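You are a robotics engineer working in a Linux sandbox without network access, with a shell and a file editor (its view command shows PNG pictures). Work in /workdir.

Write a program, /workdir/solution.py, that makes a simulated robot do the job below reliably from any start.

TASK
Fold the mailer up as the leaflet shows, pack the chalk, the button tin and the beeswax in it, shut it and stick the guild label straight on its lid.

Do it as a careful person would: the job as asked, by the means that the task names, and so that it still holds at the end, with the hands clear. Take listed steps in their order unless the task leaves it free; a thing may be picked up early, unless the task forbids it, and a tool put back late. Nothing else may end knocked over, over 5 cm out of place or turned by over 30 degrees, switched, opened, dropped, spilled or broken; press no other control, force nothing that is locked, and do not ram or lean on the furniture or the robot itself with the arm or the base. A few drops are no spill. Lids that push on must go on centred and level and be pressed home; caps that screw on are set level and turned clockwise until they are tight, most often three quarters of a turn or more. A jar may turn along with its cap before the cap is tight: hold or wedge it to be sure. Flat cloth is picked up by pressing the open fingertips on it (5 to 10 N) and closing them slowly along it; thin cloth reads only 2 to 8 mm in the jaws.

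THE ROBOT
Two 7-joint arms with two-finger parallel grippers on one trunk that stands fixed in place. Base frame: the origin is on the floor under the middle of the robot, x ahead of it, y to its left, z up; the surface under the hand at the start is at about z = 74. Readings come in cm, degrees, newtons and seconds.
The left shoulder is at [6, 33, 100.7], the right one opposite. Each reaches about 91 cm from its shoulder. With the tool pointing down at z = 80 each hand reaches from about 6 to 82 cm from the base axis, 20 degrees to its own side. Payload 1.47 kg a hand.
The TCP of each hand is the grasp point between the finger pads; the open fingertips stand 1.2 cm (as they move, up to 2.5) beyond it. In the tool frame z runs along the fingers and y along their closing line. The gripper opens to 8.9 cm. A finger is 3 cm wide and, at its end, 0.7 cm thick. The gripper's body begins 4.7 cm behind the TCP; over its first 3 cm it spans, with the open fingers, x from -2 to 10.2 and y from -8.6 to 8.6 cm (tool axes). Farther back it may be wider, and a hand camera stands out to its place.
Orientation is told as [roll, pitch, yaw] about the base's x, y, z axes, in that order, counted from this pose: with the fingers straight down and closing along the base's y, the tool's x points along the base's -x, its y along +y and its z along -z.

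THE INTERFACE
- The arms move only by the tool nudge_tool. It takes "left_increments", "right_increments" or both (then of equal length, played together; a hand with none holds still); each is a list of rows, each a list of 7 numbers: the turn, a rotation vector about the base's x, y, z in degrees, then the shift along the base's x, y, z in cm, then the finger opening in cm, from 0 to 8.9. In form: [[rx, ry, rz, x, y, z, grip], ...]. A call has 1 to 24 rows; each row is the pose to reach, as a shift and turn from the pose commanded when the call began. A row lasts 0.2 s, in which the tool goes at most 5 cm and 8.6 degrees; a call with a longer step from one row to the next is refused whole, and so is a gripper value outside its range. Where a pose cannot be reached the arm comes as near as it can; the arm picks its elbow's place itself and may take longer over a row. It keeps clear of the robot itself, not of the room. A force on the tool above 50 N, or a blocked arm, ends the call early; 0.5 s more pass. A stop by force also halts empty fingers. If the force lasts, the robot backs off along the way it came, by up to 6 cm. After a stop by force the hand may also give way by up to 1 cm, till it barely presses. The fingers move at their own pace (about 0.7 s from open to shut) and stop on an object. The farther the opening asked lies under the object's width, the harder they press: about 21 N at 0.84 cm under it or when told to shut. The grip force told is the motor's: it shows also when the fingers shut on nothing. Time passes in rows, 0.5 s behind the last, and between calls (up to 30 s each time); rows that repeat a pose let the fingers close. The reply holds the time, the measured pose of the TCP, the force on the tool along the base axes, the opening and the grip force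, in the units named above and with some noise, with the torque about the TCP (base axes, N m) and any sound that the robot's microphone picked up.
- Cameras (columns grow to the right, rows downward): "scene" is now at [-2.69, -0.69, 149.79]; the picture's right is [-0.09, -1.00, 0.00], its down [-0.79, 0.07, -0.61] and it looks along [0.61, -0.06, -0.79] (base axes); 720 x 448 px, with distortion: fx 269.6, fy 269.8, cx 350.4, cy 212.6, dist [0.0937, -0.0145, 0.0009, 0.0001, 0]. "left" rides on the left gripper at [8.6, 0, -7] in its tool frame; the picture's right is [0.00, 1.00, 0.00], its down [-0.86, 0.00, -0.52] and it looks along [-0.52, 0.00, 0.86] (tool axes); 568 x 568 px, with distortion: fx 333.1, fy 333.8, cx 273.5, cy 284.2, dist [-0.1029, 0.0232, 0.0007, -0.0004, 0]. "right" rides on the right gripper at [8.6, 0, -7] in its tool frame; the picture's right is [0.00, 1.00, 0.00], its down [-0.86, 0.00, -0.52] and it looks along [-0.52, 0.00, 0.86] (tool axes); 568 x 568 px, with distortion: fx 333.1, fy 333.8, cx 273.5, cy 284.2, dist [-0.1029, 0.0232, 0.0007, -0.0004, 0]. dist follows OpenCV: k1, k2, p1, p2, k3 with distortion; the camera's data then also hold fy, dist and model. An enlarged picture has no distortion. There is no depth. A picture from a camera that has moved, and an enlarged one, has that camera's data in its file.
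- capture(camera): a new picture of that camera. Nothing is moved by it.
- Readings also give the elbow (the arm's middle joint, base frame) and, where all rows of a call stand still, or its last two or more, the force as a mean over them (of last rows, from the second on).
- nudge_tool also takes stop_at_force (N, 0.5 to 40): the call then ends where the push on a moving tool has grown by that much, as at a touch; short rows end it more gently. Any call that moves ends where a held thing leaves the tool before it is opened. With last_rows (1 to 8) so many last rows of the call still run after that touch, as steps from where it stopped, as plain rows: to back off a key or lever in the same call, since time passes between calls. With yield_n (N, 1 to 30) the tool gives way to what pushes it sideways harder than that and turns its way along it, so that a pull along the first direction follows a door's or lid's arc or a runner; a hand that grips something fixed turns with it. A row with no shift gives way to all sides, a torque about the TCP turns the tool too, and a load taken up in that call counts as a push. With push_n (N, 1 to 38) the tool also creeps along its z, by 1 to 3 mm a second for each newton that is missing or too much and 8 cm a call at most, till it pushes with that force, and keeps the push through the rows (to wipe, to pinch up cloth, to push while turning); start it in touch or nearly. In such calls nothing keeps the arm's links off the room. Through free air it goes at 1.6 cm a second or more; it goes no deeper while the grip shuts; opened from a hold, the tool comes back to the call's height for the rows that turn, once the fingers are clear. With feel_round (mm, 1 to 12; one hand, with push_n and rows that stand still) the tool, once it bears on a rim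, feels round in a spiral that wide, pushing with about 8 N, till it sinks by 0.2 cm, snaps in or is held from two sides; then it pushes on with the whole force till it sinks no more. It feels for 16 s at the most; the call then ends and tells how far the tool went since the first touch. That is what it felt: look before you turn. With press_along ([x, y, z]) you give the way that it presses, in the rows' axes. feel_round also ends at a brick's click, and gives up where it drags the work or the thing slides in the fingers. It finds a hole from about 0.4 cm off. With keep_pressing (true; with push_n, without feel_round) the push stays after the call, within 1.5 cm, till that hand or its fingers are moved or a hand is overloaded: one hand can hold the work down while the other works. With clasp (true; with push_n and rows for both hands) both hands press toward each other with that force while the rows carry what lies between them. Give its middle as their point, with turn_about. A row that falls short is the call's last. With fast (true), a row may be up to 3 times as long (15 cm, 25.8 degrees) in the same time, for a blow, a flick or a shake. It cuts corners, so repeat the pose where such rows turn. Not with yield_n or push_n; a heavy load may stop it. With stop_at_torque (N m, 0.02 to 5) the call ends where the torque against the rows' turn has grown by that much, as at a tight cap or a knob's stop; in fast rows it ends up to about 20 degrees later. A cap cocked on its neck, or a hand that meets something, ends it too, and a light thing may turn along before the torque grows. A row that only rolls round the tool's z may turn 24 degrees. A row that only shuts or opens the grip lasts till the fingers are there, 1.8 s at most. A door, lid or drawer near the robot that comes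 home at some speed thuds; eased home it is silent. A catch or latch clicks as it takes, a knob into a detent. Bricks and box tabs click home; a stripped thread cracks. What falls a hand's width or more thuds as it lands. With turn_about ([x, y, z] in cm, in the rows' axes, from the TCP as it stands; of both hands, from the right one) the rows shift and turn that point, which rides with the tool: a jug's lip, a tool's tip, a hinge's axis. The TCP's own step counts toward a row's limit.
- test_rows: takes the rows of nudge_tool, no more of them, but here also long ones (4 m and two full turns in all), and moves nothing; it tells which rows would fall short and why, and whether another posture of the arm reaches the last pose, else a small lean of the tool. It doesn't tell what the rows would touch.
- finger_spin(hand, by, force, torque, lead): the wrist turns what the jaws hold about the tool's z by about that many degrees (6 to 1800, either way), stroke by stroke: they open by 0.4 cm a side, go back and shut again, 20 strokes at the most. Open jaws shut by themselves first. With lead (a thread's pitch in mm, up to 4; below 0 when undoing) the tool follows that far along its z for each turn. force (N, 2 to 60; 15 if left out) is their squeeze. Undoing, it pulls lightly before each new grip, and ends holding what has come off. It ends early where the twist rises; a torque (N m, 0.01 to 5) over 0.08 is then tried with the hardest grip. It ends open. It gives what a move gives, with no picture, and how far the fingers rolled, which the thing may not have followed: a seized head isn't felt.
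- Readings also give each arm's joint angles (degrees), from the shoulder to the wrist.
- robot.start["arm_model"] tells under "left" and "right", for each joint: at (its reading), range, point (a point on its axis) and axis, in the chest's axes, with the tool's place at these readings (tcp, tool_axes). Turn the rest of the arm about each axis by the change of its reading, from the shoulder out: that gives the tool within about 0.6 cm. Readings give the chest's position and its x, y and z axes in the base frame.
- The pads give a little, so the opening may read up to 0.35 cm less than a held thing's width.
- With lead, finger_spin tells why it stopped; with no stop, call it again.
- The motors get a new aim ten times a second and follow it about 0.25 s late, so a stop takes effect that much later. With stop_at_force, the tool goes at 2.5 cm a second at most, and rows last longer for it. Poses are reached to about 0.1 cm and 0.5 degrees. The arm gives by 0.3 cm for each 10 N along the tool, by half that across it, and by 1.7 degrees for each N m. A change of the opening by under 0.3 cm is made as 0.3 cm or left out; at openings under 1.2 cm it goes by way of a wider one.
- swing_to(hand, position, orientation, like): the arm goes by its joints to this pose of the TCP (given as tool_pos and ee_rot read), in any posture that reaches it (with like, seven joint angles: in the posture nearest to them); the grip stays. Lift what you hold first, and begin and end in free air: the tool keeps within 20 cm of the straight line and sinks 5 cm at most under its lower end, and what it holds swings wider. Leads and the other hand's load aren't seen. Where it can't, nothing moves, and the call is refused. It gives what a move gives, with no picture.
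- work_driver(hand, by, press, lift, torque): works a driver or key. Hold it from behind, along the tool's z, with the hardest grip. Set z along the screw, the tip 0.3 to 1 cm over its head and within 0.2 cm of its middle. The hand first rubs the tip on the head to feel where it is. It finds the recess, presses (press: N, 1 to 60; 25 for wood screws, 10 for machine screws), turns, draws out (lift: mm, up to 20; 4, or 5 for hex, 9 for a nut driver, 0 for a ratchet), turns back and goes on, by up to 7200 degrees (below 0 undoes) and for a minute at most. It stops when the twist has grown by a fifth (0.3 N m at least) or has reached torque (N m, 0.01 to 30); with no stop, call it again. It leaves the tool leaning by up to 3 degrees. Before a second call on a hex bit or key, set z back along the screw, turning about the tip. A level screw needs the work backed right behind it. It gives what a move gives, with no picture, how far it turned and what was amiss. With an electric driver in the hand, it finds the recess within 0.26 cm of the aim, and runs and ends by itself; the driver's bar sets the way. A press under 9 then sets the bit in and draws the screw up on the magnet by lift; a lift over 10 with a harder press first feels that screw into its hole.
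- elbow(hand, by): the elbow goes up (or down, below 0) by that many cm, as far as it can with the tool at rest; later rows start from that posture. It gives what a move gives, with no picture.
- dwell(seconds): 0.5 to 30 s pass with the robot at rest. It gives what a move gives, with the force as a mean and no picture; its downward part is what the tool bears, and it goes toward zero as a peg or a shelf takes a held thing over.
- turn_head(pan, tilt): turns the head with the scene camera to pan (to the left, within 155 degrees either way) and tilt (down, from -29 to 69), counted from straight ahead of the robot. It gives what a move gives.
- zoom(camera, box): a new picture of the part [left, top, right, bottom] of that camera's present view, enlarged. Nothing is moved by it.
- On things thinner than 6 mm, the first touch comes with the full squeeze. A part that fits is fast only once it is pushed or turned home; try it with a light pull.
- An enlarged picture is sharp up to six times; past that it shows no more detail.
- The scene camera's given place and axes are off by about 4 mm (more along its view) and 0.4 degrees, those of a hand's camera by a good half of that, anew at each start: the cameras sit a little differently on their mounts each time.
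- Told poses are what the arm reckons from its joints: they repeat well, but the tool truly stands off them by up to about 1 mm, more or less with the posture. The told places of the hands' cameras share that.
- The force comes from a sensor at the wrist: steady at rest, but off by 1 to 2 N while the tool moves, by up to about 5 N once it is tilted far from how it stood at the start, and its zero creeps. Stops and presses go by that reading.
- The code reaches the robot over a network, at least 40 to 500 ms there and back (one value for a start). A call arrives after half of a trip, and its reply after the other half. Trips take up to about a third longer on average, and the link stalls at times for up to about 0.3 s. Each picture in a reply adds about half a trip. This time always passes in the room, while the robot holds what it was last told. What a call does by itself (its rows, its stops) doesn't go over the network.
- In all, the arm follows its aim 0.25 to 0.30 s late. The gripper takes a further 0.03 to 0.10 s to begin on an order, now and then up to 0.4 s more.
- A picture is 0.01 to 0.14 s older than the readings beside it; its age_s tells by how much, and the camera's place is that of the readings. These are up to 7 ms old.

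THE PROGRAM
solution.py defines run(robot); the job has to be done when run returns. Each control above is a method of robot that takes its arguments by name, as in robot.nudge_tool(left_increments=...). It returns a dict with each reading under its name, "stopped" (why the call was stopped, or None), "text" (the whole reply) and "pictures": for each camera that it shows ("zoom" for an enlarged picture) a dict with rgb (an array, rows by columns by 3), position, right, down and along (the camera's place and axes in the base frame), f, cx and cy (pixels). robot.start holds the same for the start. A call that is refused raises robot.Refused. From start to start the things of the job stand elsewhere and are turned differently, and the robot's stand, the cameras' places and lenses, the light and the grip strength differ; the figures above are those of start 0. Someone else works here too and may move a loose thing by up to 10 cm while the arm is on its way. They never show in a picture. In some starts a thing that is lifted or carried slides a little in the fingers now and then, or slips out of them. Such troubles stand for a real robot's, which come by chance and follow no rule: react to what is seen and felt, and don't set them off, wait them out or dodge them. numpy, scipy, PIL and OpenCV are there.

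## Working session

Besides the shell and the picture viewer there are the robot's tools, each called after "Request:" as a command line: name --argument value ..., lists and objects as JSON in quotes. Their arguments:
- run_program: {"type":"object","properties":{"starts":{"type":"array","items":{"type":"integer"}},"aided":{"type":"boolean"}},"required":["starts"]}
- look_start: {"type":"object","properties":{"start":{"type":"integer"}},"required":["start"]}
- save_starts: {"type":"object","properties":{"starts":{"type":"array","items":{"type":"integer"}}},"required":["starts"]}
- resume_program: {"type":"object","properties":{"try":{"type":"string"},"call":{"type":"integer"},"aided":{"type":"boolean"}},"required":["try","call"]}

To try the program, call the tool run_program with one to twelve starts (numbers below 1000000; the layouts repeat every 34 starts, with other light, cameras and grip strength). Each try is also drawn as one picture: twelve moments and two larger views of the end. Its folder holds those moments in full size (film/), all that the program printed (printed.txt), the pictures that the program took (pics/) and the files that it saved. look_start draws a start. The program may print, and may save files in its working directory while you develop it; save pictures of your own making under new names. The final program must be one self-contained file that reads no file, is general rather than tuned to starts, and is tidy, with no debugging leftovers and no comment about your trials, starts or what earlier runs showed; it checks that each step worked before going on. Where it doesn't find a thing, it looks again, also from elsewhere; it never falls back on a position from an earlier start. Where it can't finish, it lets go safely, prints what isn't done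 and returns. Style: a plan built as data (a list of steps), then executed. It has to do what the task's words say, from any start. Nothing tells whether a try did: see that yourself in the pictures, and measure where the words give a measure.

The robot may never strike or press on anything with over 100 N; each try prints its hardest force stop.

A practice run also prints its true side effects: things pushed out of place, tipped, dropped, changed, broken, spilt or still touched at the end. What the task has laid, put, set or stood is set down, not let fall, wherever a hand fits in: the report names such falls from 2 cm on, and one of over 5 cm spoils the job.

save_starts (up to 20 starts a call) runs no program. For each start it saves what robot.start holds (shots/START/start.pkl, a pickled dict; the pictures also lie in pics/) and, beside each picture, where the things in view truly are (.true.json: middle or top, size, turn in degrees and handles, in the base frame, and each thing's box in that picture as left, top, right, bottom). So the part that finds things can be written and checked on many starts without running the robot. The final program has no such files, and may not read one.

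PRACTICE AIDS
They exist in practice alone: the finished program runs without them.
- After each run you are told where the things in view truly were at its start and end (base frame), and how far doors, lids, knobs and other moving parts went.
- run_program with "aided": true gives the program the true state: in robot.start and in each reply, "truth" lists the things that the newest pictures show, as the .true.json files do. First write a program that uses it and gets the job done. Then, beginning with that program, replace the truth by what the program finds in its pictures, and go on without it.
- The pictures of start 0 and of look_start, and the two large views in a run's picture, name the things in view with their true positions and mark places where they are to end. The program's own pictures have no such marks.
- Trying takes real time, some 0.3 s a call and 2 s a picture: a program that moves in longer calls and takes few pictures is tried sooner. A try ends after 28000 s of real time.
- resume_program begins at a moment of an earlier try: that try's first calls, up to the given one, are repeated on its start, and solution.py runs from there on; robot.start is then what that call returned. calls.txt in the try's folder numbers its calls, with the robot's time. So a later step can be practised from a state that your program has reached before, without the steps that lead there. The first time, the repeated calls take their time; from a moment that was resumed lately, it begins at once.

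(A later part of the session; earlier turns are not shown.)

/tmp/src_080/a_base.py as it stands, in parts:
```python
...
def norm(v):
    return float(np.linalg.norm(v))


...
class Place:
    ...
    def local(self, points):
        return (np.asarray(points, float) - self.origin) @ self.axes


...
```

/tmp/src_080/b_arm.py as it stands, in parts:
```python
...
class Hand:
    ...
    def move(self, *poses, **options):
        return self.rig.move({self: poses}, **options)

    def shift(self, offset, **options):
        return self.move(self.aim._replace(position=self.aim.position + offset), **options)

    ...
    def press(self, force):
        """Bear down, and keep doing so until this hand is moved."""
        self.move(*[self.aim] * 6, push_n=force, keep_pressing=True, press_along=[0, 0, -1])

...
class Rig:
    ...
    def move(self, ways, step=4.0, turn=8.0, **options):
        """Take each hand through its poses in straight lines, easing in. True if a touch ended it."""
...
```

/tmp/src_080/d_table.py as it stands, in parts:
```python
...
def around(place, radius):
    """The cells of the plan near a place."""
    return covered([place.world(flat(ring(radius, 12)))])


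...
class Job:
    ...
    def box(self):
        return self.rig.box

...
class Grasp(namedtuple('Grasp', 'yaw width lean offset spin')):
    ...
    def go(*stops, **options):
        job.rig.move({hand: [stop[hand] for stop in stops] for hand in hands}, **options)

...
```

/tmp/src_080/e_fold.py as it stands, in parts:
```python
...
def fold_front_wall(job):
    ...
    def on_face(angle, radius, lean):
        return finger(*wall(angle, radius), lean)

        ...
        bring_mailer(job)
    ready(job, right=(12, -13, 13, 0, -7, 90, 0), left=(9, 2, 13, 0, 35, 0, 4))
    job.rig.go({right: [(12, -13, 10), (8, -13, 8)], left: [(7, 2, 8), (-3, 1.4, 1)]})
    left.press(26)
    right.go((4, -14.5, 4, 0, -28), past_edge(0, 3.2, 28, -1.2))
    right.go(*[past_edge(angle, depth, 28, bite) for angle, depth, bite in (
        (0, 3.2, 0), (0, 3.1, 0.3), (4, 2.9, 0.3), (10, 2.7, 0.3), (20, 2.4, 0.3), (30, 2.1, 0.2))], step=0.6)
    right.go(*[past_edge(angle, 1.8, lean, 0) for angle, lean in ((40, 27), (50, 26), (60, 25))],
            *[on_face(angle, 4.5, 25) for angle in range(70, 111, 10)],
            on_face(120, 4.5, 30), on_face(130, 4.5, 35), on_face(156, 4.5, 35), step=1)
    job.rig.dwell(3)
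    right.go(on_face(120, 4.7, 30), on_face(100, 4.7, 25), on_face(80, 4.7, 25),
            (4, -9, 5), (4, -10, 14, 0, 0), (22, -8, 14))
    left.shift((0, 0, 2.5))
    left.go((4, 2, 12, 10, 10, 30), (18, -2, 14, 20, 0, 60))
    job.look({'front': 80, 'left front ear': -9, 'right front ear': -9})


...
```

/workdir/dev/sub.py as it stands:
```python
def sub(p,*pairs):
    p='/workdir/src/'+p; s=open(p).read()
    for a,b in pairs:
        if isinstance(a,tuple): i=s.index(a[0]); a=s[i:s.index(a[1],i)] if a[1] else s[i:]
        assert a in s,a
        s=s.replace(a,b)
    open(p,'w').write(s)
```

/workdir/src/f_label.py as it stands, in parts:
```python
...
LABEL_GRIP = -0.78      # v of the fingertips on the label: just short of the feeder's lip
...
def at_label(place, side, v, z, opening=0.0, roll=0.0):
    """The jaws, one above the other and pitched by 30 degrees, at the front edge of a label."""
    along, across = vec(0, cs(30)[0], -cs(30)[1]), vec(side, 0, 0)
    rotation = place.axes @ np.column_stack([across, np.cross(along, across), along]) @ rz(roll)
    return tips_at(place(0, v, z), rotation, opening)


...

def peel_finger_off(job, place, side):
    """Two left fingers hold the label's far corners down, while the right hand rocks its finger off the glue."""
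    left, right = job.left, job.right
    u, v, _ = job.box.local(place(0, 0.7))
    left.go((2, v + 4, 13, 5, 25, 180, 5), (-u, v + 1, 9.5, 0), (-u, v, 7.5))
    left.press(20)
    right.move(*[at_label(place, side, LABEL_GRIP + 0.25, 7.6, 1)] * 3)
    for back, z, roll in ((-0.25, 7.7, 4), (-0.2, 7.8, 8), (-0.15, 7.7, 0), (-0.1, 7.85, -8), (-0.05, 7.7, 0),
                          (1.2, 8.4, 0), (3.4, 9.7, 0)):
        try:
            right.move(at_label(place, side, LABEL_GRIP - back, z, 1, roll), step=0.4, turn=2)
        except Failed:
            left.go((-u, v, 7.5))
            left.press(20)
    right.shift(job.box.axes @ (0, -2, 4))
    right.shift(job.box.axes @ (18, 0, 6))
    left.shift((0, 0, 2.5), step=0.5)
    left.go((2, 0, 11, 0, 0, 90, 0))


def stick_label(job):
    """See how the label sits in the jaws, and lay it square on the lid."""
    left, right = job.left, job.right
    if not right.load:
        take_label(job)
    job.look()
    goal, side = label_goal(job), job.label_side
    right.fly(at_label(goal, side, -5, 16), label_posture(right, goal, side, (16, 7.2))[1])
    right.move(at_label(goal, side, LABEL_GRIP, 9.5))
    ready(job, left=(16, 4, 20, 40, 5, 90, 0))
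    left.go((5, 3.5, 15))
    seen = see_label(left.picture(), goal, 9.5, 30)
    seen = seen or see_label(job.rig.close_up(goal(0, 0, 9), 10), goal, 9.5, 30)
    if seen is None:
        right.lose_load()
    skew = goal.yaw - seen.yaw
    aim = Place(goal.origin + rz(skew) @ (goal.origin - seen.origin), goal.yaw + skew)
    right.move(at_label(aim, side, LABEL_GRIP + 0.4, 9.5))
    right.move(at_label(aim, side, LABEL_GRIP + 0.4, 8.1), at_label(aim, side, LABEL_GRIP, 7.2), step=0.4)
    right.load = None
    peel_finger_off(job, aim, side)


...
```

```bash
cd /workdir && cp -r src /tmp/src_087 && cat src/c_pic.py
```

```text
# ---------------------------------------------------------------- the things

Panel = namedtuple('Panel', 'parent hinge axis outline')


def mailer_panels():
    """The panels of the flat mailer, each with the crease it turns on."""
    def across(*half):
        return [*half, *[(-u, v) for u, v in reversed(half)]]

    panels = {
        'base': Panel(None, (0, 0), (1, 0), across((9.32, -5.15), (9.32, 5.15))),
        'front': Panel(None, (0, -5.15), (-1, 0), across((9.1, -5.15), (9.1, -11.25))),
        'back': Panel(None, (0, 5.15), (1, 0), across((9.1, 5.15), (9.1, 11.25))),
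        'lid': Panel('back', (0, 11.25), (1, 0), across((8.4, 11.25), (8.4, 21.21))),
        'tuck': Panel('lid', (0, 21.21), (1, 0), across((7.8, 21.21), (7.8, 25.2), (7.3, 26.2), (6.2, 26.7))),
    }
    ear = [(9, 5.5), (13.5, 5.5), (13.9, 5.9), (13.9, 9.55), (11.4, 11), (9, 11.1)]
    for name, side in (('left', -1), ('right', 1)):
        for part, parent, crease, outline in (
                ('front ear', 'front', 9, [(u, -v) for u, v in ear]),
                ('back ear', 'back', 9, ear),
                ('outer', None, 9.32, [(9.32, -5.3), (15.44, -5.3), (15.44, 5.3), (9.32, 5.3)]),
                ('top', f'{name} outer', 15.44, [(15.44, -5.1), (16.11, -5.1), (16.11, 5.1), (15.44, 5.1)]),
                ('inner', f'{name} top', 16.11, [(16.11, -5), (22.06, -4.65), (22.06, 4.65), (16.11, 5)]),
                ('wing', 'lid', 8.2, [(8.2, 11.5), (10.5, 12), (12.3, 13.4), (13.5, 15.8), (13.5, 18.9),
                                      (8.2, 20.5)])):
            panels[f'{name} {part}'] = Panel(parent, (side * crease, 0), (0, -side),
                                             [(side * u, v) for u, v in outline])
    return panels


PANELS = mailer_panels()


def flat(outline, z=0.0):
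    return np.array([(u, v, z) for u, v in outline])


def prism(outline, low, high):
    return np.vstack([flat(outline, low), flat(outline, high)])


def folded(angles):
    """The corners of each panel of the mailer, with its creases folded by some angles."""
    turns = {name: about((*PANELS[name].axis, 0), angle) for name, angle in angles.items()}
    solids = []
    for name, panel in PANELS.items():
        corners = prism(panel.outline, 0, CARD)
        while name:
            if name in turns:
                hinge = vec(*PANELS[name].hinge, CARD / 2)
                corners = (corners - hinge) @ turns[name].T + hinge
            name = PANELS[name].parent
        solids.append(corners)
    return solids


def card_points(angles):
    """Points all over the panels of the mailer, with its creases folded by some angles."""
    return np.vstack([np.linspace(a, b, 7) for corners in folded(angles)
                      for a, b in itertools.combinations(corners[:len(corners) // 2], 2)])


def ring(radius, corners):
    return [tuple(radius * vec(*cs(360 * (k + 0.5) / corners))) for k in range(corners)]


def oblong(length, width):
    return [(u * length / 2, v * width / 2) for u, v in ((-1, -1), (1, -1), (1, 1), (-1, 1))]


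# A flat thing between two heights, the yaws at which it is sought, and the turn that leaves it alike.
Shape = namedtuple('Shape', 'outline low high yaws symmetry')

SHAPES = {
    'chalk': Shape(oblong(5.8, 3.8), 0, 1.7, range(0, 180, 15), 180),
    'button tin': Shape(ring(2.3, 24), 0, 1.7, [0], 1),
    'beeswax': Shape(ring(2.42, 6), 0, 1.7, range(0, 60, 15), 60),
    'label': Shape(oblong(8.5, 6), 7.57, 7.6, range(-160, -19, 5), 360),
}
ITEMS = ('button tin', 'beeswax', 'chalk')

# A finger's pad and its backing: half width, from and to where across, and how far behind the tip.
FINGER_PARTS = ((1.6, 0, 0.65, 0), (0.8, 0.65, 1.27, 0.85))


# ---------------------------------------------------------------- seeing

# Colours as (least hue, most hue, least saturation), with hues counted from that of the table.
COLOURS = {'wood': (-6, 3.5, 0.4), 'card': (-60, -10, 0.12), 'beeswax': (3.5, 20, 0.5),
           'chalk': (30, 130, 0.25), 'button tin': (140, 220, 0.15)}

# The plan view of the table, in cells of half a centimetre.
CELL = 0.5
PLAN_X, PLAN_Y = np.arange(15, 100, CELL), np.arange(-65, 65, CELL)


class Picture:
    """A picture with the place of its camera."""

    def __init__(self, data, camera_error=0):
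        self.rgb = np.ascontiguousarray(data['rgb'])
        self.eye = np.array(data['position'], float) - camera_error
        self.axes = np.array([data['right'], data['down'], data['along']], float)
        self.focus = vec(data['f'], data.get('fy', data['f']))
        self.centre = vec(data['cx'], data['cy'])
        self.distortion = data.get('dist', np.zeros(5))
        smooth = cv2.GaussianBlur(self.rgb.astype(np.float32) / 255, (0, 0), 0.8)
        hue, self.saturation, value = cv2.split(cv2.cvtColor(smooth, cv2.COLOR_RGB2HSV))
        table = (np.abs(hue - 33) < 12) & (self.saturation > 0.4) & (value > 0.4 * np.median(value))
        self.hue = hue - (np.median(hue[table]) if table.any() else 33)
        self.light = value / (np.median(value[table]) if table.any() else 0.6)

    def project(self, points):
        rays = (np.asarray(points, float) - self.eye) @ self.axes.T
        x, y = np.clip(np.moveaxis(rays[..., :2] / np.maximum(rays[..., 2:], 0.5), -1, 0), -2, 2)
        k1, k2, p1, p2, k3 = self.distortion
        r2 = x * x + y * y
        radial = 1 + r2 * (k1 + r2 * (k2 + r2 * k3))
        bent = (x * radial + 2 * p1 * x * y + p2 * (r2 + 2 * x * x),
                y * radial + p1 * (r2 + 2 * y * y) + 2 * p2 * x * y)
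        return np.stack(bent, -1) * self.focus + self.centre

    def scale(self, point):
        """Pixels to the centimetre at a point."""
        return self.focus[0] / ((point - self.eye) @ self.axes[2])

    def mask(self, colour):
        """The pixels of a colour; 'label' stands for white paper."""
        if colour == 'label':
            return (self.saturation < 0.3) & (self.light > 0.7) & ~self.mask('card')
        least, most, strength = COLOURS[colour]
        return ((self.hue - least) % 360 < most - least) & (self.saturation > strength) & (self.light > 0.12)

    def yellowness(self):
        """By how much the pixels of a warm colour are yellower than the table; little so in shadows."""
        warm = (self.hue > -8) & (self.hue < 20) & (self.saturation > 0.2) & (self.light > 0.25)
        return np.clip(self.hue + 2, -2, 12) / 5.5 * self.saturation * self.light * warm

    def sample(self, image, points):
        pixels = self.project(points).astype(np.float32)
        return cv2.remap(image.astype(np.float32), pixels[..., 0], pixels[..., 1], cv2.INTER_LINEAR)

    def plan(self, image, height=0.0):
        """An image of this picture's size, seen from above as if it lay at some height."""
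        return self.sample(image, np.stack(np.meshgrid(PLAN_X, PLAN_Y, TABLE + height, indexing='ij'), -1)[:, :, 0])

    def silhouette(self, solids):
        image = np.zeros(self.rgb.shape[:2], np.uint8)
        for corners in solids:
            hull = cv2.convexHull((self.project(corners) * 16).round().astype(np.int32))
            cv2.fillConvexPoly(image, hull, 1, shift=4)
        return image

    def cover(self, score, solids):
        """The sum of a score over what some solids cover."""
        outline = self.silhouette(solids)
        return cv2.mean(score, outline)[0] * cv2.countNonZero(outline)

    def fit(self, score, solids_for, start, steps):
        """The values, near some start, whose solids cover most of a score in this picture."""
        best, score = vec(*start), score.astype(np.float32)
        most = self.cover(score, solids_for(best))
        for shrink in (1, 2, 4, 8, 16):
            gained = True
            while gained:
                gained = False
                for change in np.vstack([np.diag(steps), -np.diag(steps)]) / shrink:
                    while change.any() and (trial := self.cover(score, solids_for(best + change))) > most + 0.1:
                        best, most, gained = best + change, trial, True
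        return best


def edges(light, blur):
    """Summed over a figure, this tells how much lighter it gets outward across the figure's outline."""
    return 100 * ndimage.gaussian_laplace(np.log(light), blur)


def cells(points):
    """The plan's row and column of some points."""
    return (np.asarray(points)[..., :2] - (PLAN_X[0], PLAN_Y[0])) / CELL


def search(plan, outlines, yaws, within=1):
    """The place where a plan best shows a figure with nothing round it, and how well (up to 1)."""
    half = int((max(np.linalg.norm(outline, axis=1).max() for outline in outlines) + 2) / CELL)
    best = (-np.inf, None)
    for yaw in yaws:
        figure = np.zeros((2 * half + 1,) * 2, np.uint8)
        for outline in outlines:
            corners = np.array(outline) @ rz(yaw)[:2, :2].T / CELL + half
            cv2.fillPoly(figure, [(corners[:, ::-1] * 16).round().astype(np.int32)], 1, shift=4)
        rim = cv2.dilate(figure, np.ones((7, 7), np.uint8)) - figure
        match = cv2.filter2D(plan, -1, figure / figure.sum() - rim / rim.sum(), borderType=cv2.BORDER_CONSTANT)
        match = match * within
        row, column = np.unravel_index(np.argmax(match), match.shape)
        if match[row, column] > best[0]:
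            best = (float(match[row, column]), Place((PLAN_X[row], PLAN_Y[column]), yaw))
    return best


def find_beeswax(picture, within):
    """The wax is almost of the table's colour, so its place is taken from the outline of its top."""
    shape = SHAPES['beeswax']
    quality, place = search(picture.plan(picture.yellowness(), shape.high), [shape.outline], shape.yaws, within)
    if quality < 0.25:
        return None
    score = -edges(picture.rgb[..., 1] + 10.0, max(0.1 * picture.scale(place.origin), 0.7))

    def top(values):
        return [Place(values[:2], values[2]).world(flat(shape.outline, shape.high))]

    fits = [picture.fit(score, top, (*place.origin[:2], yaw), (0.3, 0.3, 6)) for yaw in (0, 20, 40)]
    x, y, yaw = max(fits, key=lambda values: picture.cover(score, top(values)))
    return Place((x, y), yaw)


def find_thing(picture, name, within=1):
    """Where a picture shows one of the items or the label; None if it does not."""
    if name == 'beeswax':
        return find_beeswax(picture, within)
    shape, own = SHAPES[name], picture.mask(name)
    plan = ndimage.grey_closing(picture.plan(own, shape.high), 4)
    quality, place = search(plan, [shape.outline], shape.yaws, within)
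    if quality < 0.25:
        return None
    size = int(picture.scale(place(0, 0, shape.high)) * 0.6) | 1
    own = cv2.morphologyEx(own.astype(np.uint8), cv2.MORPH_CLOSE, np.ones((size, size), np.uint8)) > 0
    other = ~own if name == 'label' else (picture.mask('wood') | picture.mask('card')) & ~own
    solid = prism(shape.outline, shape.low, shape.high)
    x, y, yaw = picture.fit(own * 1.0 - other + 0.3 * ~(own | other),
                            lambda q: [Place(q[:2], q[2]).world(solid)],
                            (*place.origin[:2], place.yaw), (0.4, 0.4, 6 if len(shape.yaws) > 1 else 0))
    return Place((x, y), yaw)


def find_flat_mailer(picture):
    quality, place = search(picture.plan(picture.mask('card'), CARD),
                            [panel.outline for panel in PANELS.values()], range(-180, 180, 4))
    return fit_mailer(picture, place, {})[0] if quality > 0.5 else None


def joined(mask, region):
    """The parts of a mask that reach into a region."""
    parts, _ = ndimage.label(mask)
    return mask & np.isin(parts, np.unique(parts[region]))


def fit_mailer(picture, place, angles, free=(), stride=1):
    """The mailer's place and the angles of some creases, and by how many cm2 it then misfits."""
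    card, wood = picture.mask('card'), picture.mask('wood')

    def solids(values):
        frame = Place(values[:2], values[2])
        return [frame.world(corners) for corners in folded({**angles, **dict(zip(free, values[3:]))})]

    best = picture.fit(card * 1.0 - wood, solids, (*place.origin[:2], place.yaw, *[angles[name] for name in free]),
                       (0.4 * stride, 0.4 * stride, 1.5 * stride, *[6] * len(free)))
    scale = picture.scale(place.origin)
    slack = np.ones((int(scale * 1.2) | 1,) * 2, np.uint8)
    outline = picture.silhouette(solids(best))
    stray = joined(card, outline > 0) & (cv2.dilate(outline, slack) == 0)
    missing = joined(wood, outline == 0) & (cv2.erode(outline, slack) > 0)
    misfit = (stray.sum() + missing.sum()) / scale ** 2
    return Place(best[:2], best[2]), dict(zip(free, best[3:])), misfit


def find_table_edge(picture):
    """The x of the table's front edge ahead of the robot: its top and its 3 cm deep front face."""
    xs, ys = np.arange(25, 55, 0.1), np.arange(-35, 35, 0.5)
    grid = np.stack(np.meshgrid(xs, ys, indexing='ij'), -1)
    steps = []
    for height in (TABLE, TABLE - 3):
        light = picture.sample(np.log(picture.light + 0.05), np.dstack([grid, np.full(grid.shape[:2], height)]))
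        steps.append(np.minimum(np.abs(ndimage.gaussian_filter1d(light, 1.5, axis=0, order=1)), 0.03).mean(1))
    return float(xs[np.argmax(steps[0] + steps[1])])


def finger_error(picture, hand):
    """By what level shift a picture misplaces a hand's fingertips."""
    position, rotation, opening = hand.measured()
    tips = position + rotation[:, 2] * finger_reach(opening)
    parts = [tips + prism([(x, side * (opening / 2 + 0.07 + y)) for x in (-half, half) for y in (inner, outer)],
                          -start, -2.5) @ rotation.T for side in (-1, 1) for half, inner, outer, start in FINGER_PARTS]

    def fingers(error):
        return [part + (*error, 0) for part in parts]

    coarse, fine = [edges(picture.light + 0.3, picture.scale(tips) * blur) for blur in (0.2, 0.06)]
    guesses = itertools.product(np.arange(-1.5, 1.6, 0.25), repeat=2)
    error = max(guesses, key=lambda guess: picture.cover(coarse, fingers(guess)))
    for score in (coarse, fine):
        error = picture.fit(score, fingers, error, (0.2, 0.2))
    return vec(*error, 0)
```

```bash
cd /workdir && cat src/d_table.py
```

```text
# ---------------------------------------------------------------- the table

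# What the hands sweep while they fold, in the mailer's frame: on its right at the height of the
# label feeder, and all round at the height of the items.
FOLDING_ROOM = [(0, -8), (40, -8), (40, 2), (29.5, 2), (29.5, 14), (15, 15), (14, 28), (0, 28)]
FOLDING_FLOOR = [(-27, -14), (-29, 0), (-25, 12), (-15, 28), (15, 28), (25, 12), (29, 0), (27, -14)]

# A closed finger stands here in the corner between a side flap and an ear.
CORNER = vec(13.9 + 1.6 + 0.1, 5.3 + 0.65 + 0.1, 0)

# Pairs of such corners, by their sides along v: the two diagonals, and those behind the flaps.
DIAGONALS = ((-1, 1), (1, -1))
BEHIND = (1, 1)

# Balls that hold the camera, the knuckles, the palm and the wrist: x, y, z in the tool's frame, and radius.
HAND_BULK = np.array([(9.5, 0, -8.5, 3.2), (0, -5, -4, 1.8), (0, 5, -4, 1.8), (0.5, 0, -7.5, 4),
                      (-3, 0, -11.5, 3.5), (0, 0, -20, 5)])


def covered(outlines):
    """The cells of the plan that lie in some outlines."""
    image = np.zeros((len(PLAN_X), len(PLAN_Y)), np.uint8)
    for outline in outlines:
        cv2.fillPoly(image, [cells(outline)[:, ::-1].round().astype(np.int32)], 1)
    return image > 0


def distances(taken):
    return ndimage.distance_transform_edt(~taken) * CELL


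def around(place, radius):
    """The cells of the plan near a place."""
    return covered([place.world(flat(ring(radius, 12)))])


def look_up(plan, points):
    return ndimage.map_coordinates(plan, np.moveaxis(cells(points), -1, 0), order=1, mode='nearest')


Fit = namedtuple('Fit', 'place creases misfit')


class Job:
    """The robot, and what it knows of the things on the table."""

    def __init__(self, robot):
        self.rig = Rig(robot)
        self.left, self.right = self.rig.left, self.rig.right
        self.edge = None
        self.room = None
        self.bench = None
        self.creases = {}
        self.loose = {}
        self.label_side = None

    @property
    def box(self):
        return self.rig.box

    def hands_aside(self):
        """Both hands go up and out of the head's view."""
        for hand in (self.left, self.right):
            aside = Pose(vec(34, -44 * hand.side, 105), down(-60 * hand.side), hand.aim.opening)
            if norm(hand.aim.position - aside.position) > 1:
                hand.retreat((0, 0, 0), 14)
                hand.travel(aside)

    def overview(self):
        return self.rig.close_up([vec(x, y, TABLE) for x in (32, 90) for y in (-60, 64)], 2)

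    def views(self):
        """Pictures of the table: from the head, then enlarged, then from the hands."""
        yield self.overview()
        for y in (35, 0, -35):
            yield self.rig.close_up(vec(60, y, TABLE), 26)
        for hand, (x, y) in itertools.product((self.left, self.right), ((48, 34), (56, 12))):
            self.hands_aside()
            hand.travel(Pose(vec(x, -hand.side * y, 108), down(-15 * hand.side), OPEN))
            picture = hand.picture()
            self.hands_aside()
            yield picture

    def find(self, name, first=None):
        """Where the flat mailer, the label or an item is now."""
        on_table = np.outer((PLAN_X > self.edge) & (PLAN_X < self.edge + 48), np.abs(PLAN_Y) < 57)
        for picture in itertools.chain([first] if first else [], self.views()):
            place = find_flat_mailer(picture) if name == 'mailer' else find_thing(picture, name, on_table)
            if place:
                return place
        raise Failed(f'the {name} is not to be found')

    def survey(self):
        """Find the loose things, and how far each spot is from all that must not be pushed."""
        self.hands_aside()
        picture = self.overview()
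        self.edge = find_table_edge(picture)
        self.rig.box = self.find('mailer', picture)
        self.loose = {name: self.find(name, picture) for name in ITEMS}
        known = [self.box.world(corners) for corners in folded({})]
        known += [place.world(prism(ring(3.6, 12), 0, 2)) for place in self.loose.values()]
        bare = picture.mask('wood') | picture.mask('beeswax') | (picture.silhouette(known) > 0)
        taken = (picture.plan(bare) < 0.5) & (PLAN_X > self.edge + 2)[:, None]
        self.room = distances(ndimage.binary_opening(taken, np.ones((5, 5))))

    def fit(self, place, changes, stride=1):
        """The mailer's place and creases, supposing some changes of these, and how badly that fits."""
        creases = {**self.creases, **dict(changes)}
        picture = self.rig.close_up(place.world(np.vstack(folded(creases))), 3 + stride)
        free = [name for name in ('lid', 'back') if name in creases][:1]
        place, angles, misfit = fit_mailer(picture, place, creases, free, stride)
        return Fit(place, {**creases, **angles}, misfit)

    def look(self, changes=(), limit=8):
        """Find the mailer anew, farther off if need be; it must show some changes of its creases."""
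        near = self.fit(self.box, changes)
        far = self.fit(self.fit(self.box, changes, 10).place, changes) if near.misfit > 8 else near
        best = far if far.misfit <= max(8, near.misfit / 2) else near
        if best.misfit > limit:
            raise Failed('the mailer has not taken the shape it should have')
        self.rig.box, self.creases = best.place, best.creases


def calibrate(job):
    """Learn how the head's camera sits by looking at the robot's own fingertips."""
    hands = (job.left, job.right)
    job.hands_aside()
    for hand in hands:
        hand.travel(tips_at((52, -13 * hand.side, TABLE + 14), down(180), 7))
    job.rig.move({hand: [tips_at((52, -13 * hand.side, TABLE + 4), down(180), 7)] for hand in hands})
    picture = job.rig.close_up([hand.tips() for hand in hands], 8)
    errors = [finger_error(picture, hand) for hand in hands]
    if norm(errors[0] - errors[1]) > 0.8:
        raise Failed('the head does not see the fingertips clearly')
    job.rig.head_error = job.rig.head_error + np.mean(errors, 0)


# ---------------------------------------------------------------- moving the items

# Across which of its widths an item can be taken: the heading of the jaws' line, and that width.
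WIDTHS = {'button tin': [(yaw, 4.6) for yaw in range(0, 360, 15)],
          'beeswax': [(yaw, 4.2) for yaw in range(30, 360, 60)],
          'chalk': [(90, 3.8), (270, 3.8), (0, 5.8), (180, 5.8)]}


class Grasp(namedtuple('Grasp', 'yaw width lean offset spin')):
    """A hold on an item: the jaws close along u of a place, and the tool points toward its v."""

    @property
    def wide(self):
        return min(self.width + 2.4, OPEN)

    @property
    def tight(self):
        return self.width - 0.8

    def pose(self, place, opening, height=0.0, tilt=0.0):
        """The tool with the item at a place, raised by a height and tilted along the jaws' line."""
        item = place.axes @ ry(tilt)
        grip = vec(0, self.offset, 1.6 * cs(self.lean)[1] + 0.25)
        return tips_at(place(0, 0, height) + item @ grip, item @ rx(self.lean) @ down(90 + self.spin), opening)


def moving_grasps(name):
    """All holds; those with the camera on the far side may lean most, and reach farthest."""
    return [Grasp(yaw, width, lean, lean / 45, spin) for yaw, width in WIDTHS[name]
            for spin, leans in ((180, (8, 18, 28, 36, 44)), (0, (18, 28))) for lean in leans]


def packing_grasps(name):
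    """Holds with the camera on the near side, which fit in front of the open lid."""
    if name == 'chalk':
        return [Grasp(yaw, width, 8, -1.2, 0) for yaw, width in WIDTHS[name][:2]]
    return [Grasp(yaw, width, 20, 0.4, 0) for yaw, width in WIDTHS[name]]


def bulk(pose):
    return pose.position + HAND_BULK[:, :3] @ pose.rotation.T


def clearance(job, balls, radii, card):
    """How far some balls stay from the things that must not be pushed, and from some points of card."""
    return min((look_up(job.room, balls) - np.minimum(radii, 1.5)).min(),
               (cdist(card, balls) - radii).min() if job.creases else np.inf)


def room_to_take(job, name, grasp, place, card):
    """How far a hand that comes down on an item stays from all else."""
    fingers = place.world([(side * (grasp.wide / 2 + 0.7), grasp.offset + v, 1)
                           for side in (-1, 1) for v in (-1.2, 1.2)])
    balls = np.vstack([fingers, bulk(grasp.pose(place, grasp.wide))])
    radii = np.r_[[0.7] * len(fingers), HAND_BULK[:, 3]]
    return min(*[clearance(job, balls + (0, 0, height), radii, card) for height in (0, 3, 6, 9, 12)],
               *[norm(finger - other.origin) - 3.3 for finger in fingers for other in job.loose.values()
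                 if other is not job.loose[name]])


def choose_grasp(job, name, grasps):
    """The best of some holds that the left arm reaches clear of other things, or None."""
    item, linkage = job.loose[name], job.left.linkage
    card = job.box.world(card_points(job.creases))
    rated = []
    for grasp in grasps:
        place = Place(item.origin, item.yaw + grasp.yaw)
        outward = wrap(place.yaw + 90 - heading(item.origin - linkage.shoulder))
        gap = room_to_take(job, name, grasp, place, card)
        if gap > 0 and (abs(outward) < 100 if grasp.spin else not -40 < outward < 0):
            turn = abs(outward) if grasp.spin else 60 + abs(outward % 360 - 45)
            lean = np.interp(grasp.lean, (0, 36, 44), (0, 1.8, 12))
            rated.append((turn / 30 + lean + grasp.width + 4 * max(0, 1.5 - gap), grasp))
    found = []
    for cost, grasp in sorted(rated):
        if found and cost > min(found)[0]:
            break
        place = Place(item.origin, item.yaw + grasp.yaw)
        postures = [linkage.upright(grasp.pose(place, grasp.wide, height)) for height in (0, 12)]
        if all(joints is not None and linkage.margins(joints).min() > 12 for joints in postures):
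            found.append((cost + max(0, 75 - postures[1][3]) / 5, grasp))
    return min(found)[1] if found else None


def agreeing(name, seen, expected):
    """The place where an item was seen, if that is about where it was expected; else None."""
    if seen and norm(seen.origin - expected.origin) < 1.5:
        turn = wrap(seen.yaw - expected.yaw, SHAPES[name].symmetry)
        return Place(seen.origin, expected.yaw + turn) if abs(turn) < 20 else None
    return None


def close_on(hand, grasp, place):
    """Come down on an item and shut the jaws. True if they hold something of its width."""
    hand.move(grasp.pose(place, grasp.wide, 2.8))
    if hand.move(grasp.pose(place, grasp.wide), step=0.5, stop_at_force=10):
        return False
    hand.grip(grasp.tight)
    return abs(hand.width - grasp.width) < 0.6 and hand.reading('grasp_force') > 5


def pick_up(job, name, grasps):
    """Look at an item from just above it, then take it. Gives the hold and its place, or None.

    Where the hand does not find the item as expected, the head looks again and has the last word.
    """
    hand, confirmed = job.left, None
    for _ in range(4):
        grasp = choose_grasp(job, name, grasps)
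        if grasp is None:
            return None
        expected = job.loose[name]
        place = Place(expected.origin, expected.yaw + grasp.yaw)
        hand.travel(grasp.pose(place, grasp.wide, 12))
        hand.move(grasp.pose(place, grasp.wide, 6))
        seen = agreeing(name, find_thing(hand.picture(), name, around(expected, 5)), expected) or confirmed
        if seen:
            place = Place(seen.origin, seen.yaw + grasp.yaw)
            if close_on(hand, grasp, place):
                hand.load = name
                return grasp, place
            hand.grip(grasp.wide)
        hand.move(grasp.pose(place, grasp.wide, 12))
        job.hands_aside()
        job.loose[name] = job.find(name)
        confirmed = agreeing(name, job.loose[name], expected)
    raise Failed(f'the {name} could not be taken')


def carrying(hand, grasp, stops):
    """The poses that take an item through (place, height, tilt) stops, turning it the way the wrist can."""
    def unwound(place):
        least = heading(place.origin - hand.linkage.shoulder) - 110 - grasp.spin
        return (place.yaw - least) % 360 + least

    poses = [grasp.pose(stops[0][0], grasp.tight, *stops[0][1:])]
    for ends in zip(stops, stops[1:]):
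        first, last = [vec(*place.origin[:2], unwound(place), height, tilt) for place, height, tilt in ends]
        count = int(np.ceil(norm((last - first) / (8, 8, 16, 8, 16))))
        poses += [grasp.pose(Place(q[:2], q[2]), grasp.tight, *q[3:])
                  for q in np.linspace(first, last, count + 1)[1:]]
    return poses


def carry_low(job, grasp, start, end):
    """Carry an item just over the table, going round and turning it where the hand clears the mailer."""
    hand, card = job.left, job.box.world(card_points(job.creases))

    def beside(place, side, yaw):
        u, v, _ = job.box.local(place.origin)
        return Place(job.box(min(u, side), v), yaw)

    def cost(poses):
        gaps = np.array([clearance(job, bulk(pose), HAND_BULK[:, 3], card) for pose in poses])
        stretch = [norm(pose.position - hand.linkage.shoulder) for pose in poses]
        return (len(poses) + 5 * (np.maximum(0, 2.5 - gaps) ** 2).sum()
                + 20 * (max(stretch) - max(stretch[0], stretch[-1])))

    ways = [(start, beside(start, side, first), beside(end, side, second), end)
            for side in (np.inf, -24, -28, -32)[:4 if job.creases else 1]
            for first, second in ((start.yaw, end.yaw), (start.yaw, start.yaw), (end.yaw, end.yaw))]
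    hand.move(*min((carrying(hand, grasp, [(place, 2.6, 0) for place in way]) for way in ways), key=cost))


def set_down(hand, grasp, place, height=0.0, tilt=0.0, gap=2.0):
    """Lower an item until it is down or rests on another, and let it go. False if it stops too high."""
    if hand.width < grasp.width - 0.6:
        hand.lose_load()
    goal = grasp.pose(place, grasp.tight, height, tilt)
    hand.move(goal, step=0.5, stop_at_force=6)
    if hand.aim.position[2] - goal.position[2] > 3:
        return False
    hand.load = None
    hand.grip(grasp.width + gap)
    hand.shift((0, 0, 2.5), step=1)
    return True


def put_aside(job, name, needed):
    """Move an item to the nearest free spot, well within reach, outside a needed part of the plan."""
    hand, x, y = job.left, PLAN_X[:, None], PLAN_Y[None, :]
    taken = pick_up(job, name, moving_grasps(name))
    if taken is None:
        raise Failed(f'the {name} is out of reach')
    grasp, place = taken

    def away_from(point):
        return np.hypot(x - point[0], y - point[1])

    reach = away_from(hand.linkage.shoulder)
    wants = [5.5 - distances(needed), 10 - job.room, job.edge + 5 - x, y - 49,
             job.bench.origin[1] + 28 + (y - 33) / 6 - y, reach - 63 - grasp.lean / 5,
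             np.interp(grasp.lean, (8, 36, 44), (10, 66, 77)) - reach,
             *[9 - away_from(job.loose[other].origin) for other in job.loose.keys() - {name}]]
    cost = away_from(place.origin) + 30 * sum(np.maximum(0, want) for want in wants)
    row, column = np.unravel_index(np.argmin(cost), cost.shape)
    middle = vec(PLAN_X[row], PLAN_Y[column])
    spot = Place(middle, heading(middle - hand.linkage.shoulder[:2]) - (135 if grasp.width > 5 and grasp.spin else 45))
    carry_low(job, grasp, place, spot)
    set_down(hand, grasp, spot)
    hand.move(grasp.pose(spot, hand.aim.opening, 12))
    job.loose[name] = Place(middle, spot.yaw - grasp.yaw)


def clear_away(job, needed, awkward):
    """Put aside the items that lie in a part of the plan, and those awkward to pack; True if any did."""
    near = {name: look_up(distances(needed), [place.origin])[0] for name, place in job.loose.items()}
    badly_placed = [name for name in sorted(near, key=lambda name: -job.loose[name].origin[0])
                    if near[name] < 4 or awkward and choose_grasp(job, name, packing_grasps(name)) is None]
    for name in badly_placed:
        put_aside(job, name, needed)
    return bool(badly_placed)


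# ---------------------------------------------------------------- bringing the flat mailer

def choose_bench(job):
    """Where to fold: lid away from the robot, front wall over the table's edge, clear of the feeder."""
    x = np.clip(46, job.edge + 6, job.edge + 8.25)
    benches = [Place((x, y), -90) for y in range(2, 13)]
    sweeps = [covered([bench.world(flat(FOLDING_ROOM))]) for bench in benches]
    return benches[int(np.argmax([min(job.room[sweep].min(), 2.5) for sweep in sweeps]))]


def corner_fingers(place, corners):
    """The left and the right finger's points in two corners of the flat mailer."""
    points = place.world(CORNER * np.c_[(-1, 1), corners, (0, 0)])
    return points[np.argsort(-points[:, 1])]


def plan_slide(job):
    """The cheapest way to just behind the bench, as strokes: corners to hold, and places on the way."""
    end = job.bench(0, 3)
    xs, ys = end[0] + np.arange(-10, 30, 2), end[1] + np.arange(-30, 21, 2)
    yaws = job.bench.yaw + np.arange(0, 360, 6)
    grid = np.stack(np.meshgrid(xs, ys, TABLE, indexing='ij'), -1)
    rim = np.vstack([np.linspace(a, b, 3) for panel in PANELS.values()
                     for a, b in zip(panel.outline, np.roll(panel.outline, 1, 0))])
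    rim = np.c_[rim, np.zeros(len(rim))]

    def over(value):
        return np.maximum(0, value) ** 2

    cost = np.empty((2, len(yaws), len(xs), len(ys)))
    for index, yaw in enumerate(yaws):
        turned = Place((0, 0), yaw)
        lying = (1 + 0.02 * np.linalg.norm(grid[:, :, 0] - end, axis=-1)
                 + 10 * over(2.5 - look_up(job.room, grid + rim @ turned.axes.T).min(-1))
                 + over(job.edge + 7 - grid[:, :, 0, 0] - turned(0, 7.7)[0]))
        for hold, corners in enumerate(DIAGONALS):
            offsets = corner_fingers(turned, corners) - turned.origin
            fingers = grid + offsets
            reach = np.linalg.norm((fingers - [job.left.linkage.shoulder, job.right.linkage.shoulder])[..., :2], axis=-1)
            slant = abs(heading(offsets[0]) - 90)
            cost[hold, index] = lying + 0.05 * over(slant - 58) + 1e4 * (slant > 77) + (
                0.3 * over(reach - 69) + 1e3 * over(reach - 80) + 10 * over(job.edge + 2.5 - fingers[..., 0])
                + 8 * over(9.5 - look_up(job.room, fingers))).sum(-1)

    goal = (0, np.abs(xs - end[0]).argmin(), np.abs(ys - end[1]).argmin())
    to_go = np.full(cost.shape, np.inf)
    to_go[(slice(None), *goal)] = 0
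    for _ in range(90):
        onward = ndimage.minimum_filter(to_go, (1, 3, 3, 3), mode=('nearest', 'wrap', 'nearest', 'nearest'))
        to_go = np.minimum(to_go, cost + np.minimum(onward, to_go[::-1] + 20))

    cell = (np.abs(wrap(yaws - job.box.yaw)).argmin(), np.abs(xs - job.box.origin[0]).argmin(),
            np.abs(ys - job.box.origin[1]).argmin())
    hold = int(to_go[(slice(None), *cell)].argmin())
    strokes = [(DIAGONALS[hold], [job.box])]
    while cell != goal:
        around = [((cell[0] + a) % len(yaws), cell[1] + b, cell[2] + c)
                  for a, b, c in itertools.product((0, -1, 1), repeat=3)
                  if 0 <= cell[1] + b < len(xs) and 0 <= cell[2] + c < len(ys)]
        best = min(around[1:], key=lambda other: to_go[hold][other])
        if to_go[1 - hold][cell] + 20 < to_go[hold][best]:
            hold = 1 - hold
            strokes.append((DIAGONALS[hold], [strokes[-1][1][-1]]))
        else:
            cell = best
            strokes[-1][1].append(Place((xs[cell[1]], ys[cell[2]]), yaws[cell[0]]))
    if len(strokes[-1][1]) == 1:
        strokes[-1][1].append(Place(end, job.bench.yaw))
    return strokes


def slide_mailer(job, corners, places):
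    """Stand a closed finger in each of two corners and take the mailer through some places.

    False if the mailer was no longer at the first of them.
    """
    hands = (job.left, job.right)
    middle_yaw = places[len(places) // 2].yaw

    def poses(place, outward=0.0, height=0.0):
        found = {}
        for hand, point in zip(hands, corner_fingers(place, corners)):
            point = point + place.axes @ (np.sign(place.local(point)) * (outward, outward, 0))
            away = (point - hand.linkage.shoulder) * (1, 1, 0)
            half_turns = np.round((-140 * hand.side - middle_yaw) / 180)
            rotation = (about(np.cross(away, (0, 0, 1)), np.clip((norm(away) + height / 2 - 68.5) * 2.2, 0, 30))
                        @ down(place.yaw + 180 * half_turns))
            lowest = np.abs(rotation[2, :2]) @ (1.6, 0.65)
            bearing = np.interp(point[0] - job.edge, (0, 1.5, 3), (-0.25, 0, 0.2))
            found[hand] = tips_at(point + (0, 0, lowest + height - bearing), rotation, 0)
        return found

    def go(*stops, **options):
        job.rig.move({hand: [stop[hand] for stop in stops] for hand in hands}, **options)

    for hand, pose in poses(places[0], 1.5, 13).items():
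        hand.travel(pose)
    go(poses(places[0], 1.5, 3))
    job.look(limit=20)
    if norm(job.box.origin - places[0].origin) > 1 or abs(wrap(job.box.yaw - places[0].yaw)) > 4:
        return False
    go(poses(job.box, 1.5, 1.5))
    go(poses(job.box, 1.5), poses(job.box), step=0.5)
    go(*map(poses, places[1:]), step=2, turn=4)
    go(poses(places[-1], 0.8), poses(places[-1], 0.8, 13))
    job.rig.box = places[-1]
    return True


def bring_mailer(job):
    """Slide the flat mailer to the bench, after clearing the items out of its way.

    The last push leaves it at a known distance, by which the head's camera is set right once more.
    """
    for turn in range(12):
        job.survey()
        job.bench = choose_bench(job)
        u, v, _ = job.bench.local(job.box.origin)
        if abs(u) < 2.2 and 1.5 < v < 6 and abs(wrap(job.box.yaw - job.bench.yaw)) < 8:
            job.bench = Place(job.bench(u, 0), job.bench.yaw)
            strokes = [(BEHIND, [job.box, job.bench])]
        else:
            strokes = plan_slide(job)
        needed = [job.bench.world(flat(FOLDING_FLOOR))]
        for corners, places in strokes:
            needed += [place.world(flat(panel.outline)) for place in places for panel in PANELS.values()]
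            needed += [point + flat(ring(4.5, 8)) for place in places for point in corner_fingers(place, corners)]
        if clear_away(job, covered(needed), awkward=turn < 2):
            continue
        if slide_mailer(job, *strokes[0]) and strokes[0][0] == BEHIND:
            job.look()
            error = job.bench.local(job.box.origin)[1] - 0.22
            if abs(error) < 0.7 and abs(wrap(job.box.yaw - job.bench.yaw)) < 1.5:
                job.rig.head_error = job.rig.head_error + error * job.bench.axes[:, 1]
                return job.look()
    raise Failed('the mailer could not be brought to the front of the table')
```

```bash
cd /workdir && dev/mk && awk 'length>120{print FILENAME": "FNR": "length}' src/*.py; python3 -m pyflakes solution.py 2>&1 | head; python3 -m pycodestyle --max-line-length=120 solution.py 2>&1 | head; python3 - <<'EOF'
import ast,re,collections
s=open('/workdir/solution.py').read(); t=ast.parse(s)
names=[n.name for n in ast.walk(t) if isinstance(n,(ast.FunctionDef,ast.ClassDef))]+[x.id for n in t.body if isinstance(n,ast.Assign) for tt in n.targets for x in ast.walk(tt) if isinstance(x,ast.Name)]
for n in sorted(set(names)):
    if len(re.findall(r'\b'+n+r'\b',s))<2: print('unused',n)
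for f in ast.walk(t):
    if isinstance(f,ast.FunctionDef):
        st=collections.Counter(); ld=collections.Counter()
        for n in ast.walk(f):
            if isinstance(n,ast.Name): (st if isinstance(n.ctx,ast.Store) else ld)[n.id]+=1
            if isinstance(n,ast.arg): st[n.arg]+=1
        for k in st:
            if not ld[k] and k not in('_','self'): print(f.name,'unused var',k)
        top={n.name for n in t.body if isinstance(n,(ast.FunctionDef,ast.ClassDef))}
        for k in st:
            if k in top: print(f.name,'shadows',k)
EOF
```

```text
built
src/d_table.py: 390: 121
python3.13: No module named pyflakes
python3.13: No module named pycodestyle
unused __call__
unused run
plan_slide shadows around
```

```bash
cd /workdir && python3 - <<'EOF'
import sys; sys.path.insert(0,'dev')
from sub import sub
sub('d_table.py',
("""        around = [((cell[0] + a) % len(yaws), cell[1] + b, cell[2] + c)
                  for a, b, c in itertools.product((0, -1, 1), repeat=3)
                  if 0 <= cell[1] + b < len(xs) and 0 <= cell[2] + c < len(ys)]
        best = min(around[1:], key=lambda other: to_go[hold][other])
""","""        nearby = [((cell[0] + a) % len(yaws), cell[1] + b, cell[2] + c)
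                  for a, b, c in itertools.product((0, -1, 1), repeat=3)
                  if 0 <= cell[1] + b < len(xs) and 0 <= cell[2] + c < len(ys)]
        best = min(nearby[1:], key=lambda other: to_go[hold][other])
"""),
("""            reach = np.linalg.norm((fingers - [job.left.linkage.shoulder, job.right.linkage.shoulder])[..., :2], axis=-1)
""","""            reach = np.linalg.norm((fingers - shoulders)[..., :2], axis=-1)
"""),
("""    rim = np.c_[rim, np.zeros(len(rim))]
""","""    rim = np.c_[rim, np.zeros(len(rim))]
    shoulders = [job.left.linkage.shoulder, job.right.linkage.shoulder]
"""))
sub('e_fold.py',
("""            *[on_face(angle, 4.5, 25) for angle in range(70, 111, 10)],
            on_face(120, 4.5, 30)""","""             *[on_face(angle, 4.5, 25) for angle in range(70, 111, 10)],
             on_face(120, 4.5, 30)"""),
("""            (4, -9, 5), (4, -10, 14, 0, 0), (22, -8, 14))""","""             (4, -9, 5), (4, -10, 14, 0, 0), (22, -8, 14))"""))
s=open('src/f_label.py').read()
a=s.index("def peel_finger_off("); b=s.index("def stick_label(job):")
new='''def peel_finger_off(job, place, side):
    """Two left fingers hold the label's far corners down while the right hand rocks its finger off the glue."""
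    left, right = job.left, job.right
    u, v, _ = job.box.local(place(0, 0.7))

    def hold_down():
        left.go((-u, v, 7.5))
        left.press(20)

    left.go((2, v + 4, 13, 5, 25, 180, 5), (-u, v + 1, 9.5, 0))
    hold_down()
    right.move(*[at_label(place, side, LABEL_GRIP + 0.25, 7.6, 1)] * 3)
    for depth, z, roll in ((0.25, 7.7, 4), (0.2, 7.8, 8), (0.15, 7.7, 0), (0.1, 7.85, -8), (0.05, 7.7, 0),
                           (-1.2, 8.4, 0), (-3.4, 9.7, 0)):
        try:
            right.move(at_label(place, side, LABEL_GRIP + depth, z, 1, roll), step=0.4, turn=2)
        except Failed:
            hold_down()
    right.shift(job.box.axes @ (0, -2, 4))
    right.shift(job.box.axes @ (18, 0, 6))
    left.shift((0, 0, 2.5), step=0.5)
    left.go((2, 0, 11, 0, 0, 90, 0))


'''
open('src/f_label.py','w').write(s[:a]+new+s[b:])
EOF
sed -n '/^def stick_label/,$p' src/f_label.py; dev/mk; awk 'length>120{print FILENAME": "FNR": "length}' src/*.py; dev/dryall 0 19 "range(0,34,4)" >/dev/null 2>&1; grep -c . /tmp/dry.txt; grep -i "bench\|error\|Trace\|FAIL\|reach" /tmp/dry.txt | cut -c1-140 | head -30
```

```text
def stick_label(job):
    """See how the label sits in the jaws, and lay it square on the lid."""
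    left, right = job.left, job.right
    if not right.load:
        take_label(job)
    job.look()
    goal, side = label_goal(job), job.label_side
    right.fly(at_label(goal, side, -5, 16), label_posture(right, goal, side, (16, 7.2))[1])
    right.move(at_label(goal, side, LABEL_GRIP, 9.5))
    ready(job, left=(16, 4, 20, 40, 5, 90, 0))
    left.go((5, 3.5, 15))
    seen = see_label(left.picture(), goal, 9.5, 30)
    seen = seen or see_label(job.rig.close_up(goal(0, 0, 9), 10), goal, 9.5, 30)
    if seen is None:
        right.lose_load()
    skew = goal.yaw - seen.yaw
    aim = Place(goal.origin + rz(skew) @ (goal.origin - seen.origin), goal.yaw + skew)
    right.move(at_label(aim, side, LABEL_GRIP + 0.4, 9.5))
    right.move(at_label(aim, side, LABEL_GRIP + 0.4, 8.1), at_label(aim, side, LABEL_GRIP, 7.2), step=0.4)
    right.load = None
    peel_finger_off(job, aim, side)


def rub_label_down(job):
    hand = job.left
    for u, v in itertools.product((1, -1.8, 3.8), (2.15, 0.15, -1.85)):
        hand.go((-u, v, 7.5, 0, 0, 90, 0), (-u, v, 6.5))
        hand.move(*[hand.aim] * 5, push_n=10)
        hand.go((-u, v, 7.5))
    job.hands_aside()
    job.look()
    seen = see_label(job.rig.close_up(job.box(0, 0, 6.4), 10), label_goal(job), 6.4)
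    if (seen is None or abs(wrap(seen.yaw - job.box.yaw)) > 5
            or np.any(np.abs(job.box.local(seen.origin)[:2]) > (4, 2))):
        raise Failed('the label is not straight on the lid')


built
97
0 bench [46  2] t 727 calls 408 P:beeswax [52 32] > [54 34] P:tin [47 19] > [44 36] | S(-1, 1) 56,-10,-36 > 53,0,-66 > 49,2,-90 edge1.4 room
8 bench [46  4] t 699 calls 394 P:beeswax [52 28] > [55 36] | S(-1, 1) 58,7,-128 > 51,4,-108 > 49,4,-90 edge4.9 room0.9
16 bench [46  3] t 703 calls 394 P:tin [57 32] > [56 35] | S(-1, 1) 60,10,-156 > 49,3,-120 > 49,3,-90 edge4.9 room3.3
24 bench [49  2] t 735 calls 408 P:beeswax [57 22] > [55 35] | S(1, -1) 68,-5,132 > 60,-4,156 > 62,0,-180 edge2.1 room2.9 | S(-1, 1) 62,0,-1
32 bench [46  5] t 703 calls 394 P:tin [44 23] > [44 40] | S(-1, 1) 51,-5,-112 > 49,1,-102 > 49,5,-90 edge4.9 room1.5
4 bench [46  4] t 707 calls 397 P:chalk [49 29] > [47 38] | S(-1, 1) 57,5,-171 > 49,4,-132 > 49,4,-90 edge2.5 room4.6
12 bench [49  4] t 738 calls 417 P:chalk [78 15] > [74 32] P:tin [74 23] > [66 33] P:beeswax [56 33] > [56 36] | S(-1, 1) 57,-1,-97 > 52,2,-
   put_in:342 lREACH(0.2,) lJOINT(7, 0)
20 bench [46  2] t 746 calls 419 P:chalk [77 14] > [75 30] P:beeswax [64 16] > [65 30] P:tin [54 22] > [56 34] | S(-1, 1) 55,-9,-122 > 49,-4
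28 bench [46  2] t 753 calls 420 P:beeswax [73 23] > [70 31] P:chalk [56 25] > [54 34] | S(-1, 1) 53,-6,29 > 55,0,12 > 57,0,0 edge3.0 room4.
```

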